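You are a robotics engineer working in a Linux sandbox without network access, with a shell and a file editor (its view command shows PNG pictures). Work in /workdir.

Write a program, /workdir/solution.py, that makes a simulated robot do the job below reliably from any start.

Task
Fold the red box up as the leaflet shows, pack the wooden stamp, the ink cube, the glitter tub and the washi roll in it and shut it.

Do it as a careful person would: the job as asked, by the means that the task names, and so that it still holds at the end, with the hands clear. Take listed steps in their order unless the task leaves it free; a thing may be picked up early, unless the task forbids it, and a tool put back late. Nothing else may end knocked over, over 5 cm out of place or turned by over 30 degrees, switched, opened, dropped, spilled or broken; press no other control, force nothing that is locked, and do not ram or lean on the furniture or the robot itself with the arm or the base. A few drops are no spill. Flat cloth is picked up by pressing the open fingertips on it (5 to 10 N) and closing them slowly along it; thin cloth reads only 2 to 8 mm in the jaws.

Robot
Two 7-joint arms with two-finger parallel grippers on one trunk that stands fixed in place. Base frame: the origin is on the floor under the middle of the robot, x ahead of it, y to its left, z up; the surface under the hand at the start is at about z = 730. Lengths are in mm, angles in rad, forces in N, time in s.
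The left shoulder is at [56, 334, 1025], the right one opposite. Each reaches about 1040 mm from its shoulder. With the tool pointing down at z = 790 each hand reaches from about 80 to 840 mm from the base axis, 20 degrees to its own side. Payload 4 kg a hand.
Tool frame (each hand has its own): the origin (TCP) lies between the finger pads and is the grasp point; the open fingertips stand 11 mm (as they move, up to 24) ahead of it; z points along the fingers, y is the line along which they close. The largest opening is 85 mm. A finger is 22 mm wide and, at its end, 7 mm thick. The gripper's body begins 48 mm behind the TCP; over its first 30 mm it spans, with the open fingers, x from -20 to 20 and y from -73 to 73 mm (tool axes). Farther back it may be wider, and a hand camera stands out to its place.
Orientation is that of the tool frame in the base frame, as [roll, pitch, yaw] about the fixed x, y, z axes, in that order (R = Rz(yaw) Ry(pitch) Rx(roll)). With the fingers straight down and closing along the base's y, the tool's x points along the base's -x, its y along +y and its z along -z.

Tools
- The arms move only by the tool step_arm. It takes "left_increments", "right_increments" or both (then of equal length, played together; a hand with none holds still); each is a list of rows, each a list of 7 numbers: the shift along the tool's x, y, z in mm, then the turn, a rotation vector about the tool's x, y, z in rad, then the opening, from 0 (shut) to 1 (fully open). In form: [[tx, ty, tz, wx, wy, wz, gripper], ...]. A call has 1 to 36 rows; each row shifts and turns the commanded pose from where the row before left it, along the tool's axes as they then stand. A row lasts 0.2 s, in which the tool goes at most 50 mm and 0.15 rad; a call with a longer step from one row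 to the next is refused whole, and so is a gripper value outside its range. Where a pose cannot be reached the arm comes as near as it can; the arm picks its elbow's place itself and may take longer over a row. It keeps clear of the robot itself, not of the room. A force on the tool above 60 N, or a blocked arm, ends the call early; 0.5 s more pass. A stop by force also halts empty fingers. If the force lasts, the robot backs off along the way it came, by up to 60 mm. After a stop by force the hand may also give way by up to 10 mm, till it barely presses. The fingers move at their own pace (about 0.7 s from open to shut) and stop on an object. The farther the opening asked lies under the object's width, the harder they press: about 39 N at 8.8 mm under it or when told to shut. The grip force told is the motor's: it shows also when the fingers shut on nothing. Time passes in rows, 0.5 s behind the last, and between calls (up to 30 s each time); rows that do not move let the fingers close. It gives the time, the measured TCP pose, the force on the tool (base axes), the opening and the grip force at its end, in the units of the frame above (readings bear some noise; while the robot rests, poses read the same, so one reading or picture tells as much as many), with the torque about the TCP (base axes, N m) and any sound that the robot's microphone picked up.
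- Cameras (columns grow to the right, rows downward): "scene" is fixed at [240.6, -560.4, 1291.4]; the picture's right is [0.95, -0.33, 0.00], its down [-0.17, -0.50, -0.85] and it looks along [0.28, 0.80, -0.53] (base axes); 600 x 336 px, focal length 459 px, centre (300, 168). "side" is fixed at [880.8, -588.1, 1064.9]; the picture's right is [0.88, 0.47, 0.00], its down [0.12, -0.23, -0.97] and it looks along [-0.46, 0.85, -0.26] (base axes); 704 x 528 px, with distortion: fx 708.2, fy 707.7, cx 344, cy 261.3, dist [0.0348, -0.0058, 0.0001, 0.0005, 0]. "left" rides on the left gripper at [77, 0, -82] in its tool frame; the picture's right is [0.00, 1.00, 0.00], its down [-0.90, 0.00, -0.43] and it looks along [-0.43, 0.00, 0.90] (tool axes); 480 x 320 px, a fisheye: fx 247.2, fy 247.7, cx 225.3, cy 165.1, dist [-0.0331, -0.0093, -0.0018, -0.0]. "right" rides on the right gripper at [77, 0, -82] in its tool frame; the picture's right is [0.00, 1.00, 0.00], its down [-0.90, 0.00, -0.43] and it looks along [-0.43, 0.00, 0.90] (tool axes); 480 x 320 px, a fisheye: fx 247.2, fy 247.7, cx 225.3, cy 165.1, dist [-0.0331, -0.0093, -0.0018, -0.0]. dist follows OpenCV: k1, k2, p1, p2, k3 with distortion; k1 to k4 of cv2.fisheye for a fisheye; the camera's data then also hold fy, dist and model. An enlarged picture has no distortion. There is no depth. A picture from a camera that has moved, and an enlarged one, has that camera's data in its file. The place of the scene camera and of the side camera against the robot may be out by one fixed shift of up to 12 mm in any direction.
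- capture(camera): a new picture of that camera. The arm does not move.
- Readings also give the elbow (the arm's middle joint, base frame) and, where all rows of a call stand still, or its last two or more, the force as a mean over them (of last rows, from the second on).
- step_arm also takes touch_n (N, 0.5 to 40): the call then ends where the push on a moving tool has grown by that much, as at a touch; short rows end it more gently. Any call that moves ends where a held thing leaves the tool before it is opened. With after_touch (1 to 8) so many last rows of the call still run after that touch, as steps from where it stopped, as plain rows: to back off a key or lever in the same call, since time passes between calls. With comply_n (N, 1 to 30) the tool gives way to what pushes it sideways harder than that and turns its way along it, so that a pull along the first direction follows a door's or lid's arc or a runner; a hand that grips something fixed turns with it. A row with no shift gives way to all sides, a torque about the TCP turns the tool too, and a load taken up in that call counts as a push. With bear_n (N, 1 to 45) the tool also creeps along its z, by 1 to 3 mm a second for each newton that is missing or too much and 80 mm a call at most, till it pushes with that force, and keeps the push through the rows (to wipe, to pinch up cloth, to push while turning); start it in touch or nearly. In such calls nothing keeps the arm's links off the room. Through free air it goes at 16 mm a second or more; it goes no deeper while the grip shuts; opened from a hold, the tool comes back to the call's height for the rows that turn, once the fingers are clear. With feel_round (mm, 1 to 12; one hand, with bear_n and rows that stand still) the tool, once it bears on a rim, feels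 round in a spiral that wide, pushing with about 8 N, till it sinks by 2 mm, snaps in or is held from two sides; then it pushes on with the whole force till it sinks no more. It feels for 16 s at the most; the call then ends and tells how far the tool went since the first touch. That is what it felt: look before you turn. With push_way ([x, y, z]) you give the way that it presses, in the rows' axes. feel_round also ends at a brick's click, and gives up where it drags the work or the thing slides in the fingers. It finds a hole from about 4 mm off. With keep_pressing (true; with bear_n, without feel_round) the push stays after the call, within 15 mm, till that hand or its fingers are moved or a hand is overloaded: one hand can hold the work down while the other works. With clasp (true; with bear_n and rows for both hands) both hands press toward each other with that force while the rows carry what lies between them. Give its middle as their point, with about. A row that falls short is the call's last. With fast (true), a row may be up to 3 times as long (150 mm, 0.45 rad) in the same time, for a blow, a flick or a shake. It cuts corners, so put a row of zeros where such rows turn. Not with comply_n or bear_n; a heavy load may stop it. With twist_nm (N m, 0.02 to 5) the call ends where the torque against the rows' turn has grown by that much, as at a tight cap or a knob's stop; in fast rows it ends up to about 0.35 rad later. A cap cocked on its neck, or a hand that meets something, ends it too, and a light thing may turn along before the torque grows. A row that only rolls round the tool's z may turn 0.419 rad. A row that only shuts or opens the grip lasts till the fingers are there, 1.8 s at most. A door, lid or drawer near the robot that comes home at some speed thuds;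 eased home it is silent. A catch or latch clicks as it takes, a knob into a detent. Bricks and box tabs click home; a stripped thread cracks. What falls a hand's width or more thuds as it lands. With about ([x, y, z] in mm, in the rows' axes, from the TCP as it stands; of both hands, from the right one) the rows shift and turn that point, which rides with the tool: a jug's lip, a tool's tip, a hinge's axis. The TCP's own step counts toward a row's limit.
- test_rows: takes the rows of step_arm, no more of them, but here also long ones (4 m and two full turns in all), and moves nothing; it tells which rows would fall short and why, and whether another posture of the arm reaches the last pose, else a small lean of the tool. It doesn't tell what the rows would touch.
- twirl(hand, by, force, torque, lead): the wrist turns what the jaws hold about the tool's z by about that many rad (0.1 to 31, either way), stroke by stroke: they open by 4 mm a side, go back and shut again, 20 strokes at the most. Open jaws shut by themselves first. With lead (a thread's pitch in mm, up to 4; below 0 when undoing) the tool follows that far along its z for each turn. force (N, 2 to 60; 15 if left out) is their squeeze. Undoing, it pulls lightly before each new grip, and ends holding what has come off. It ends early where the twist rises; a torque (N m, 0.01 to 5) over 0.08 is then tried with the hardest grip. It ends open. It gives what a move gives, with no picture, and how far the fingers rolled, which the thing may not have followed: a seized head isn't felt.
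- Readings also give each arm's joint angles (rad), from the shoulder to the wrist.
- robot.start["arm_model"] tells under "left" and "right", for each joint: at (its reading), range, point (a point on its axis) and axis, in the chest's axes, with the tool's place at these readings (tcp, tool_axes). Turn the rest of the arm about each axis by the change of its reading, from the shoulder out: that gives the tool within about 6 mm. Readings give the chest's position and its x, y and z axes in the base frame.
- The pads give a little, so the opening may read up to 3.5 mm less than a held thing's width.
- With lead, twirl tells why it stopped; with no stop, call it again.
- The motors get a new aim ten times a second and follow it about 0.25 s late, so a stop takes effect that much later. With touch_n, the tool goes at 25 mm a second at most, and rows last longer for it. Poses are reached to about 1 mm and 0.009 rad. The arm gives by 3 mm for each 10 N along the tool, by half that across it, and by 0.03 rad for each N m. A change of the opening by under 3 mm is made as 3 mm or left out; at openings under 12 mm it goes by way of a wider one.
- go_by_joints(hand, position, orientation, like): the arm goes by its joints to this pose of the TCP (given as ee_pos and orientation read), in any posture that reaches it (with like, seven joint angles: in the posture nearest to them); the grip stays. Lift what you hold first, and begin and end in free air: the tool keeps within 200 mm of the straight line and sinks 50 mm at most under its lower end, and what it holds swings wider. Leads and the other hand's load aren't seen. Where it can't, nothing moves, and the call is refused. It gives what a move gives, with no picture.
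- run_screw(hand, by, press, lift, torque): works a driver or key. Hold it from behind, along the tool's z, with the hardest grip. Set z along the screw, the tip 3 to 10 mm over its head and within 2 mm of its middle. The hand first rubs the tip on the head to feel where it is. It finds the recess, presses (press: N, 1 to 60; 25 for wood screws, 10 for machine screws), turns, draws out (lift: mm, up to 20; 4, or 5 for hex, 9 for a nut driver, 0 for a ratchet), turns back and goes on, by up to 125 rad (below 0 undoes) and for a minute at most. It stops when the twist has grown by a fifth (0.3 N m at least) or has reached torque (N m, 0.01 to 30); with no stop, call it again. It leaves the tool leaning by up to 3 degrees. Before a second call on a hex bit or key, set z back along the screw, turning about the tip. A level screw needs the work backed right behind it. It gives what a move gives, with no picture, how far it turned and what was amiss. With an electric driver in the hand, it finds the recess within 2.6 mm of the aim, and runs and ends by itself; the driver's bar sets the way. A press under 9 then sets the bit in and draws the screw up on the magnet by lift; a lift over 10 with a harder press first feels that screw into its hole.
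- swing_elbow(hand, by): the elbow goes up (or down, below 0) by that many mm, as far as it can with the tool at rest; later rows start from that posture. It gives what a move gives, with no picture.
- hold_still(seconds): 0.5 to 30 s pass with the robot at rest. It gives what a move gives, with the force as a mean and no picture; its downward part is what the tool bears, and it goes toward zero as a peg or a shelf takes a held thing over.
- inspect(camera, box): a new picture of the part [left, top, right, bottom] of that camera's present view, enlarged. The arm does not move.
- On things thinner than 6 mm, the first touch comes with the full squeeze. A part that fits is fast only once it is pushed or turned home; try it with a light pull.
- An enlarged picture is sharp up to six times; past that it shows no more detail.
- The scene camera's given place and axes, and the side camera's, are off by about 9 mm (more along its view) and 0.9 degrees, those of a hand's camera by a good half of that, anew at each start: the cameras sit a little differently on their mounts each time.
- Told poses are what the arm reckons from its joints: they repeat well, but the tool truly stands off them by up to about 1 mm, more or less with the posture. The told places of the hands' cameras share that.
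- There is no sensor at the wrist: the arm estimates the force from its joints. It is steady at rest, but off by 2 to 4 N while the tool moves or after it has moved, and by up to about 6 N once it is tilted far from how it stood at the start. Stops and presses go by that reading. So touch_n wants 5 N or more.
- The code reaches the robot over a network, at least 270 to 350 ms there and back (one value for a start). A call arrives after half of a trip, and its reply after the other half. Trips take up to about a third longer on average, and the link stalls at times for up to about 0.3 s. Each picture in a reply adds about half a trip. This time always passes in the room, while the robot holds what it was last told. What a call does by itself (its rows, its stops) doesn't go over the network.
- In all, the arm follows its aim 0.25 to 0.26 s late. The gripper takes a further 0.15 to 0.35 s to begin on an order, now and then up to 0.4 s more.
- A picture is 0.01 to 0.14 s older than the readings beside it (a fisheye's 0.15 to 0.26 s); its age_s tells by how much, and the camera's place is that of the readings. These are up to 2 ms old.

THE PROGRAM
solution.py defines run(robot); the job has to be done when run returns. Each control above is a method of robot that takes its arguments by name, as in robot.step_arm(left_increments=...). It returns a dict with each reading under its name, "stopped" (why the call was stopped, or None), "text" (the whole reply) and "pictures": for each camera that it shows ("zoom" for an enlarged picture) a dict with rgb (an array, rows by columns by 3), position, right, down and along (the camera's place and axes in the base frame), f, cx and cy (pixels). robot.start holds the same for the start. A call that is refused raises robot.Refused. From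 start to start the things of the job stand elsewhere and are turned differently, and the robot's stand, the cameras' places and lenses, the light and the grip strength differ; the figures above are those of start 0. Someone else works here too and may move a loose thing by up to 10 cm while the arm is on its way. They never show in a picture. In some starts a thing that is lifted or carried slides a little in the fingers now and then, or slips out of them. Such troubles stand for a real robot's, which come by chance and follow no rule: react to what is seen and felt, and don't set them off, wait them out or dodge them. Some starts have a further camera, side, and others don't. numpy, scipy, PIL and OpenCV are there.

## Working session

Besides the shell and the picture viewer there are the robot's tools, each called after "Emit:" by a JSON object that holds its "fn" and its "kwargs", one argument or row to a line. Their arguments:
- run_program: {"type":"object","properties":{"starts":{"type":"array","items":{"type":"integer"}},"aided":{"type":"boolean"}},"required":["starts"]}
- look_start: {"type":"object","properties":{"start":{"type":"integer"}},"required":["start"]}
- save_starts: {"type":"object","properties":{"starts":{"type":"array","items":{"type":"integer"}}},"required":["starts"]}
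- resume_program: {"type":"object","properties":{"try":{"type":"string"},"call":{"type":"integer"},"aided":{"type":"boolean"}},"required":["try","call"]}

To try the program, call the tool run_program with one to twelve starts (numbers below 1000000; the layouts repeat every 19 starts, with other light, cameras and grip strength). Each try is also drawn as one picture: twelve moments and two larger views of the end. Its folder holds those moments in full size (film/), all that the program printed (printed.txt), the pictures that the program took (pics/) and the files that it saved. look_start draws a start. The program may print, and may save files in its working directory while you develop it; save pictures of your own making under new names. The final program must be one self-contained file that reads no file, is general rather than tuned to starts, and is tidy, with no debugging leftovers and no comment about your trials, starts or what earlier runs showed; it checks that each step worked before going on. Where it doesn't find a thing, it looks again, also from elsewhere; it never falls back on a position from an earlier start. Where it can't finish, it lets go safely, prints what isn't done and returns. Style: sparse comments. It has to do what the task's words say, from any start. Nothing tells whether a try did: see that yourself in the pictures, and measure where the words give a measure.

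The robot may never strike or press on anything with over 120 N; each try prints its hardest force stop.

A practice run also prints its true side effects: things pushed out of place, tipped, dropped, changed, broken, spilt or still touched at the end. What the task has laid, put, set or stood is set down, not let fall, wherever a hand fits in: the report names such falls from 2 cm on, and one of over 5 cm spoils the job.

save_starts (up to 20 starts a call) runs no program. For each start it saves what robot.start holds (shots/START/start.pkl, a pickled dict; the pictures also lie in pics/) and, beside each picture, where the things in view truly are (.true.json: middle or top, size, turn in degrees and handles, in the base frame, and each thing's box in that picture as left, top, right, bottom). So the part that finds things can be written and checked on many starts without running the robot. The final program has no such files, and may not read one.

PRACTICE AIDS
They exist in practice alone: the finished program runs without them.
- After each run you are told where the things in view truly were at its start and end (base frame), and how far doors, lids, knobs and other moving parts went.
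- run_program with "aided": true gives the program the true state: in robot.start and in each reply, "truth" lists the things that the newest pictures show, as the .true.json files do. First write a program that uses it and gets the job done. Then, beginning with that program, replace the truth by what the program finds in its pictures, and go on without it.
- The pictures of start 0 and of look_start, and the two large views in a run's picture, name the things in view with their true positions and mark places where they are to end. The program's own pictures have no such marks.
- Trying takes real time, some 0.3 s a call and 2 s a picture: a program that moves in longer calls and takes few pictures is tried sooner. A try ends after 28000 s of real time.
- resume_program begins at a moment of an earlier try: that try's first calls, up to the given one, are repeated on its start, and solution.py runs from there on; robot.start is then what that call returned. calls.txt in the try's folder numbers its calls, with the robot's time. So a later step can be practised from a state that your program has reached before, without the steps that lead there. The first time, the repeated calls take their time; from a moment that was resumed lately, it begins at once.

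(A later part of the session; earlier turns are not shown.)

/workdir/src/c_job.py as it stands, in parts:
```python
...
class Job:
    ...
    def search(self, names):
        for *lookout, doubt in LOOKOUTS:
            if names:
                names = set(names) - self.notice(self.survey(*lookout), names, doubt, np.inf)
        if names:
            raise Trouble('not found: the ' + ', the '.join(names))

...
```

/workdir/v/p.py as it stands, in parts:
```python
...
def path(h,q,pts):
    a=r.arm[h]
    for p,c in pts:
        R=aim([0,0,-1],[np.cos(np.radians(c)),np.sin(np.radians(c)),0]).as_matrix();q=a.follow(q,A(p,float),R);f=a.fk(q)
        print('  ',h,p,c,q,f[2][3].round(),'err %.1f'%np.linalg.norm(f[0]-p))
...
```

View /workdir/v/ends_068.png

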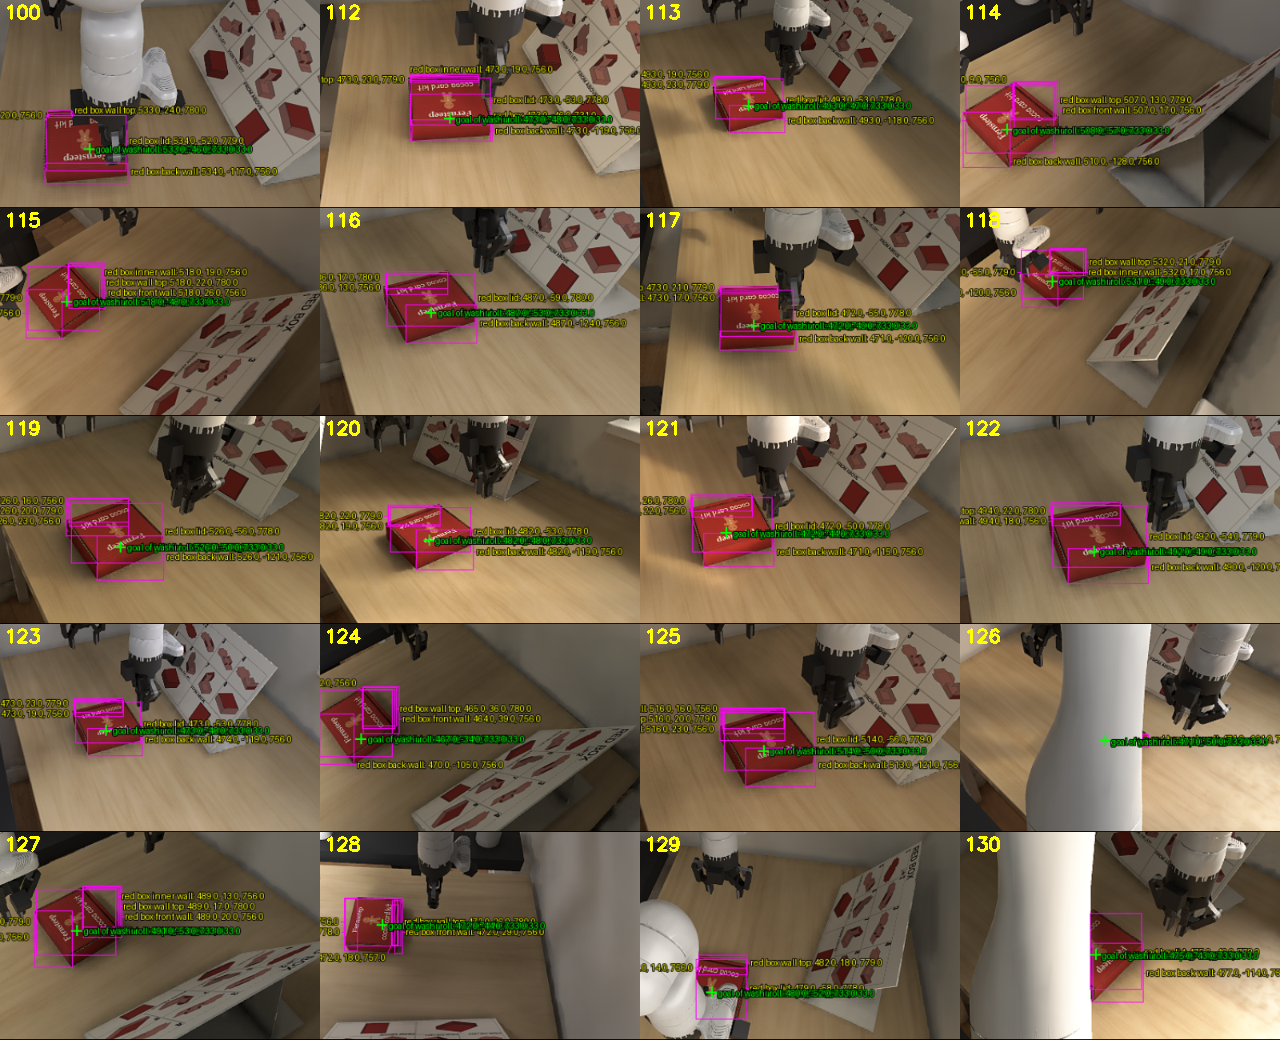

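View /workdir/v/in128.png

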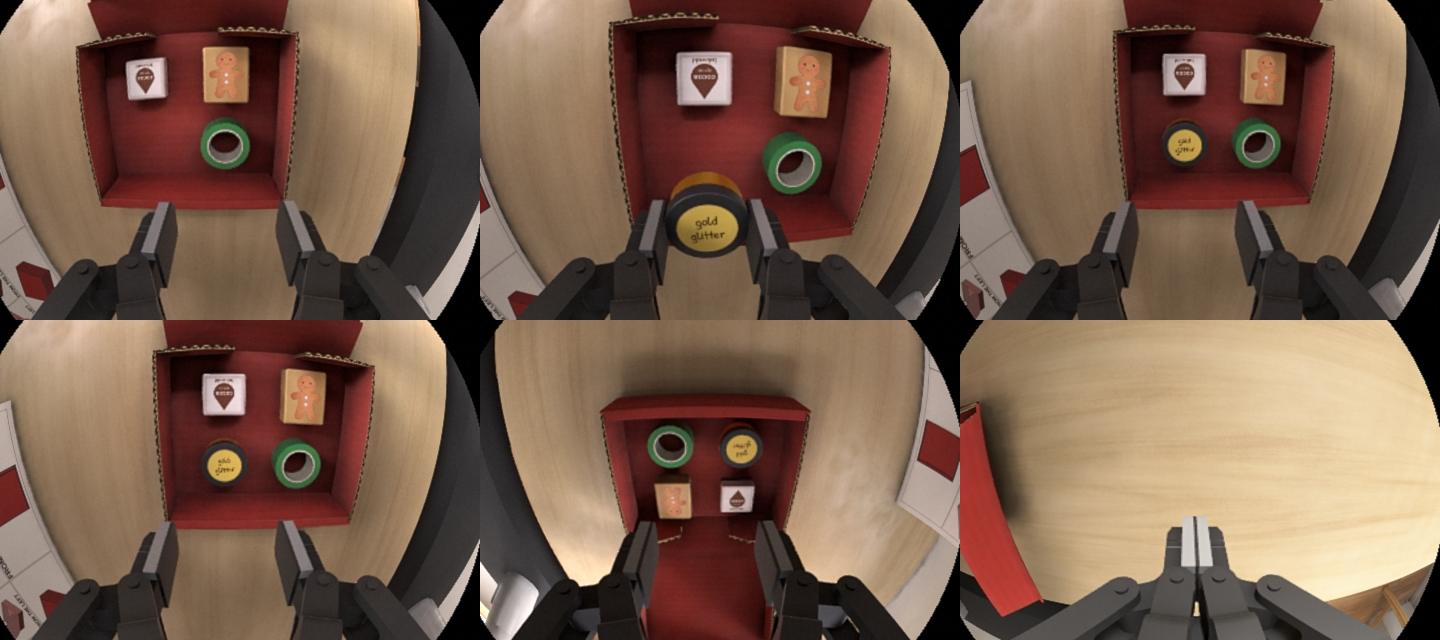

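```bash
cd /workdir && python - <<'EOF'
import glob,cv2,numpy as np,re,os
rows=[]
for n,pat in (('127','GscscssshssssGGccccGGscsc'),('129','GscscssshshshssGGccccGGscsc')):
    r=f'runs/068_start{n}'
    K={'step_arm':'s','capture':'c','hold_still':'h','go_by_joints':'G'}
    L=[l.split() for l in open(r+'/calls.txt') if l.strip() and l.split()[-1] in K]
    s=''.join(K[l[-1]] for l in L);i=s.index(pat)
    print(n,' '.join(f'{l[0]}:{l[1]}:{K[l[-1]]}' for l in L[i:i+len(pat)]))
    pics=[p for p in sorted(glob.glob(r+'/pics/*.png')) if not os.path.basename(p).startswith('000')]
    print(len(pics),s.count('c'))
    k=s[:i].count('c');sel=pics[k:k+pat.count('c')]
    sel=[sel[j] for j in (0,1,-2,-1)]
    ims=[cv2.resize(cv2.imread(p),(390,260)) for p in sel]
    for im,p in zip(ims,sel): cv2.putText(im,n+' '+os.path.basename(p)[:-4],(4,18),0,.6,(0,255,255),2)
    rows.append(np.hstack(ims))
cv2.imwrite('v/repick.png',np.vstack(rows))
EOF
```

```text
127 328:787.0:G 329:788.4:s 330:788.6:c 331:790.2:s 332:790.5:c 333:792.1:s 334:794.2:s 335:795.7:s 336:797.0:h 337:798.5:s 338:801.0:s 339:802.6:s 340:804.2:s 341:808.4:G 342:810.9:G 343:811.2:c 344:811.6:c 345:812.2:c 346:812.6:c 347:815.2:G 348:816.9:G 349:818.3:s 350:818.6:c 351:820.4:s 352:820.7:c
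115 115
129 306:787.1:G 307:788.6:s 308:789.0:c 309:790.9:s 310:791.2:c 311:792.9:s 312:795.2:s 313:796.8:s 314:798.2:h 315:799.7:s 316:801.1:h 317:802.5:s 318:803.9:h 319:805.8:s 320:807.8:s 321:809.6:G 322:812.2:G 323:812.5:c 324:813.1:c 325:814.0:c 326:814.5:c 327:818.0:G 328:820.1:G 329:821.6:s 330:821.9:c 331:823.7:s 332:824.1:c
115 115
```

View /workdir/v/repick.png

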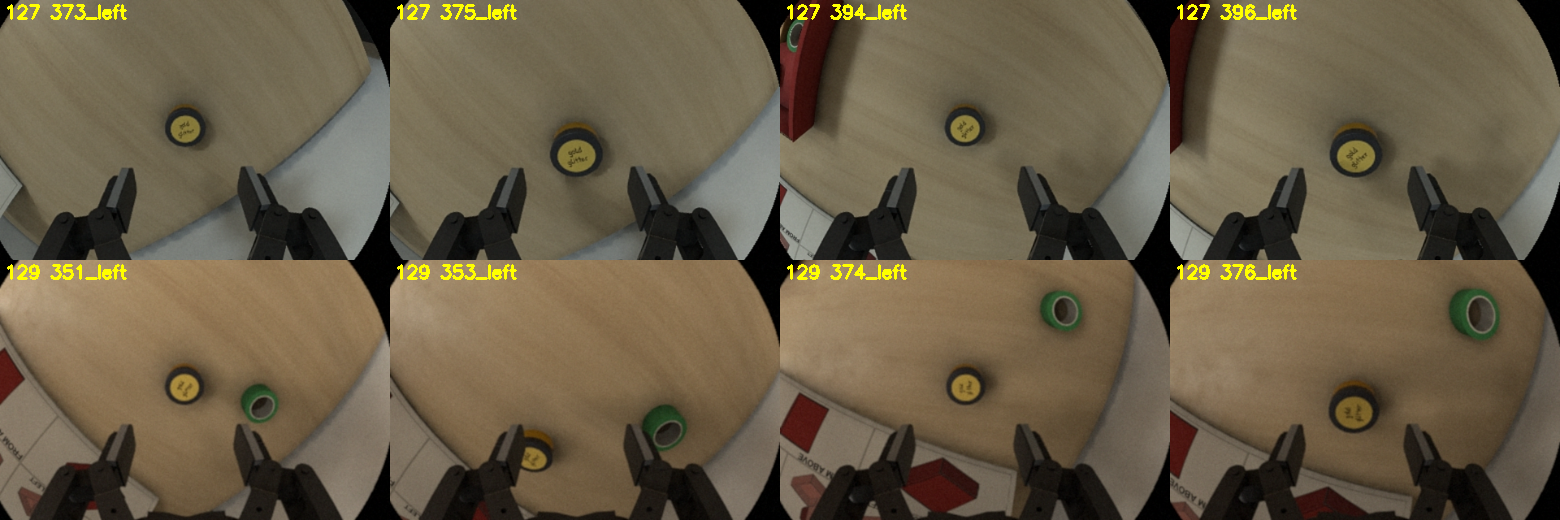

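```bash
cd /workdir && python - <<'EOF'
import glob,re
K={'step_arm':'s','capture':'c','hold_still':'h','go_by_joints':'G'}
for r in sorted(glob.glob('runs/067_start*')+glob.glob('runs/068_start*')):
    s=''.join(K[l.split()[-1]] for l in open(r+'/calls.txt') if l.strip() and l.split()[-1] in K)
    print(r[-3:],[m[0] for m in re.finditer('Gscsc[sh]*c?',s) if m.start()<=len(s)-190], open(r+'/printed.txt').read().strip())
EOF
cmp solution.py old/final_067.py && echo unchanged
```

```text
100 ['Gscscssshsssshssc'] The box is folded, packed and shut.
112 ['Gscscssshsssshssc', 'Gscscssshsssshssc'] The box is folded, packed and shut.
113 ['Gscscssshsssshssc', 'Gscscssshsssshssc', 'Gscscssshsssshssc', 'Gscscssshsssshssc'] The box is folded, packed and shut.
114 ['Gscscssshsssshssc', 'Gscscssshsssss', 'Gscscssshsssshssc'] The box is folded, packed and shut.
115 [] The box is folded, packed and shut.
116 [] The box is folded, packed and shut.
117 [] The box is folded, packed and shut.
118 ['Gscscssshsssshssc'] The box is folded, packed and shut.
119 ['Gscscssshsssshssc'] The box is folded, packed and shut.
120 ['Gscscssshsssshssc', 'Gscscssshsssshssc', 'Gscscssshsssshssc'] The box is folded, packed and shut.
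121 [] The box is folded, packed and shut.
122 ['Gscscssshsssshssc'] The box is folded, packed and shut.
123 ['Gscscssshsssshssc', 'Gscscssshsssshssc'] The box is folded, packed and shut.
124 [] The box is folded, packed and shut.
125 ['Gscscssshsssshssc', 'Gscscssshsssshssc'] The box is folded, packed and shut.
126 ['Gscscssshsssshssc', 'Gscscssshsssshssc'] The box is folded, packed and shut.
127 ['Gscscssshsssshssc'] The box is folded, packed and shut.
128 ['Gscscssshsssshssc', 'Gscscssshsssshssc'] The box is folded, packed and shut.
129 ['Gscscssshsssshssc'] The box is folded, packed and shut.
130 ['Gscscssshsssshssc', 'Gscscssshsssshssc'] The box is folded, packed and shut.
unchanged
```

```bash
cd /workdir && python - <<'EOF'
import glob,cv2,numpy as np,re,os
r='runs/067_start114';K={'step_arm':'s','capture':'c','hold_still':'h','go_by_joints':'G'}
L=[l.split() for l in open(r+'/calls.txt') if l.strip() and l.split()[-1] in K]
s=''.join(K[l[-1]] for l in L);m=re.search('GscscssshsssssG.*?Gscsc',s);i=m.start()
print(' '.join(f'{l[0]}:{l[1]}:{K[l[-1]]}' for l in L[i:m.end()]))
pics=[p for p in sorted(glob.glob(r+'/pics/*.png')) if not os.path.basename(p).startswith('000')]
k=s[:i].count('c');sel=pics[k:k+m[0].count('c')];sel=[sel[j] for j in (0,1,-2,-1)]
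ims=[cv2.resize(cv2.imread(p),(390,260)) for p in sel]
for im,p in zip(ims,sel): cv2.putText(im,os.path.basename(p)[:-4],(4,18),0,.6,(0,255,255),2)
cv2.imwrite('v/repick114.png',np.hstack(ims))
EOF
```

```text
30:84.7:G 31:86.5:s 32:87.0:c 33:88.9:s 34:89.3:c 35:91.2:s 36:93.6:s 37:95.2:s 38:96.6:h 39:98.3:s 40:102.4:s 41:104.0:s 42:106.7:s 43:109.4:s 44:111.6:G 45:114.3:G 46:114.7:c 47:115.3:c 48:118.3:G 49:120.5:G 50:122.0:s 51:122.3:c 52:124.2:s 53:124.6:c
```

View /workdir/v/repick114.png

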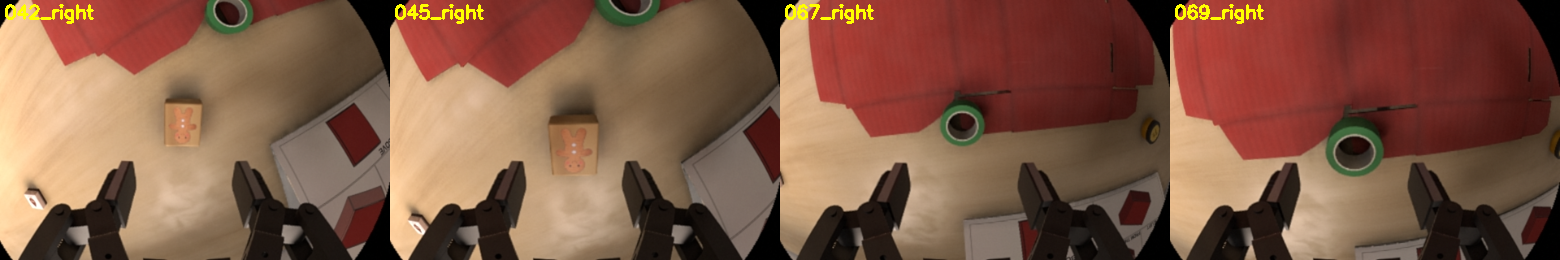

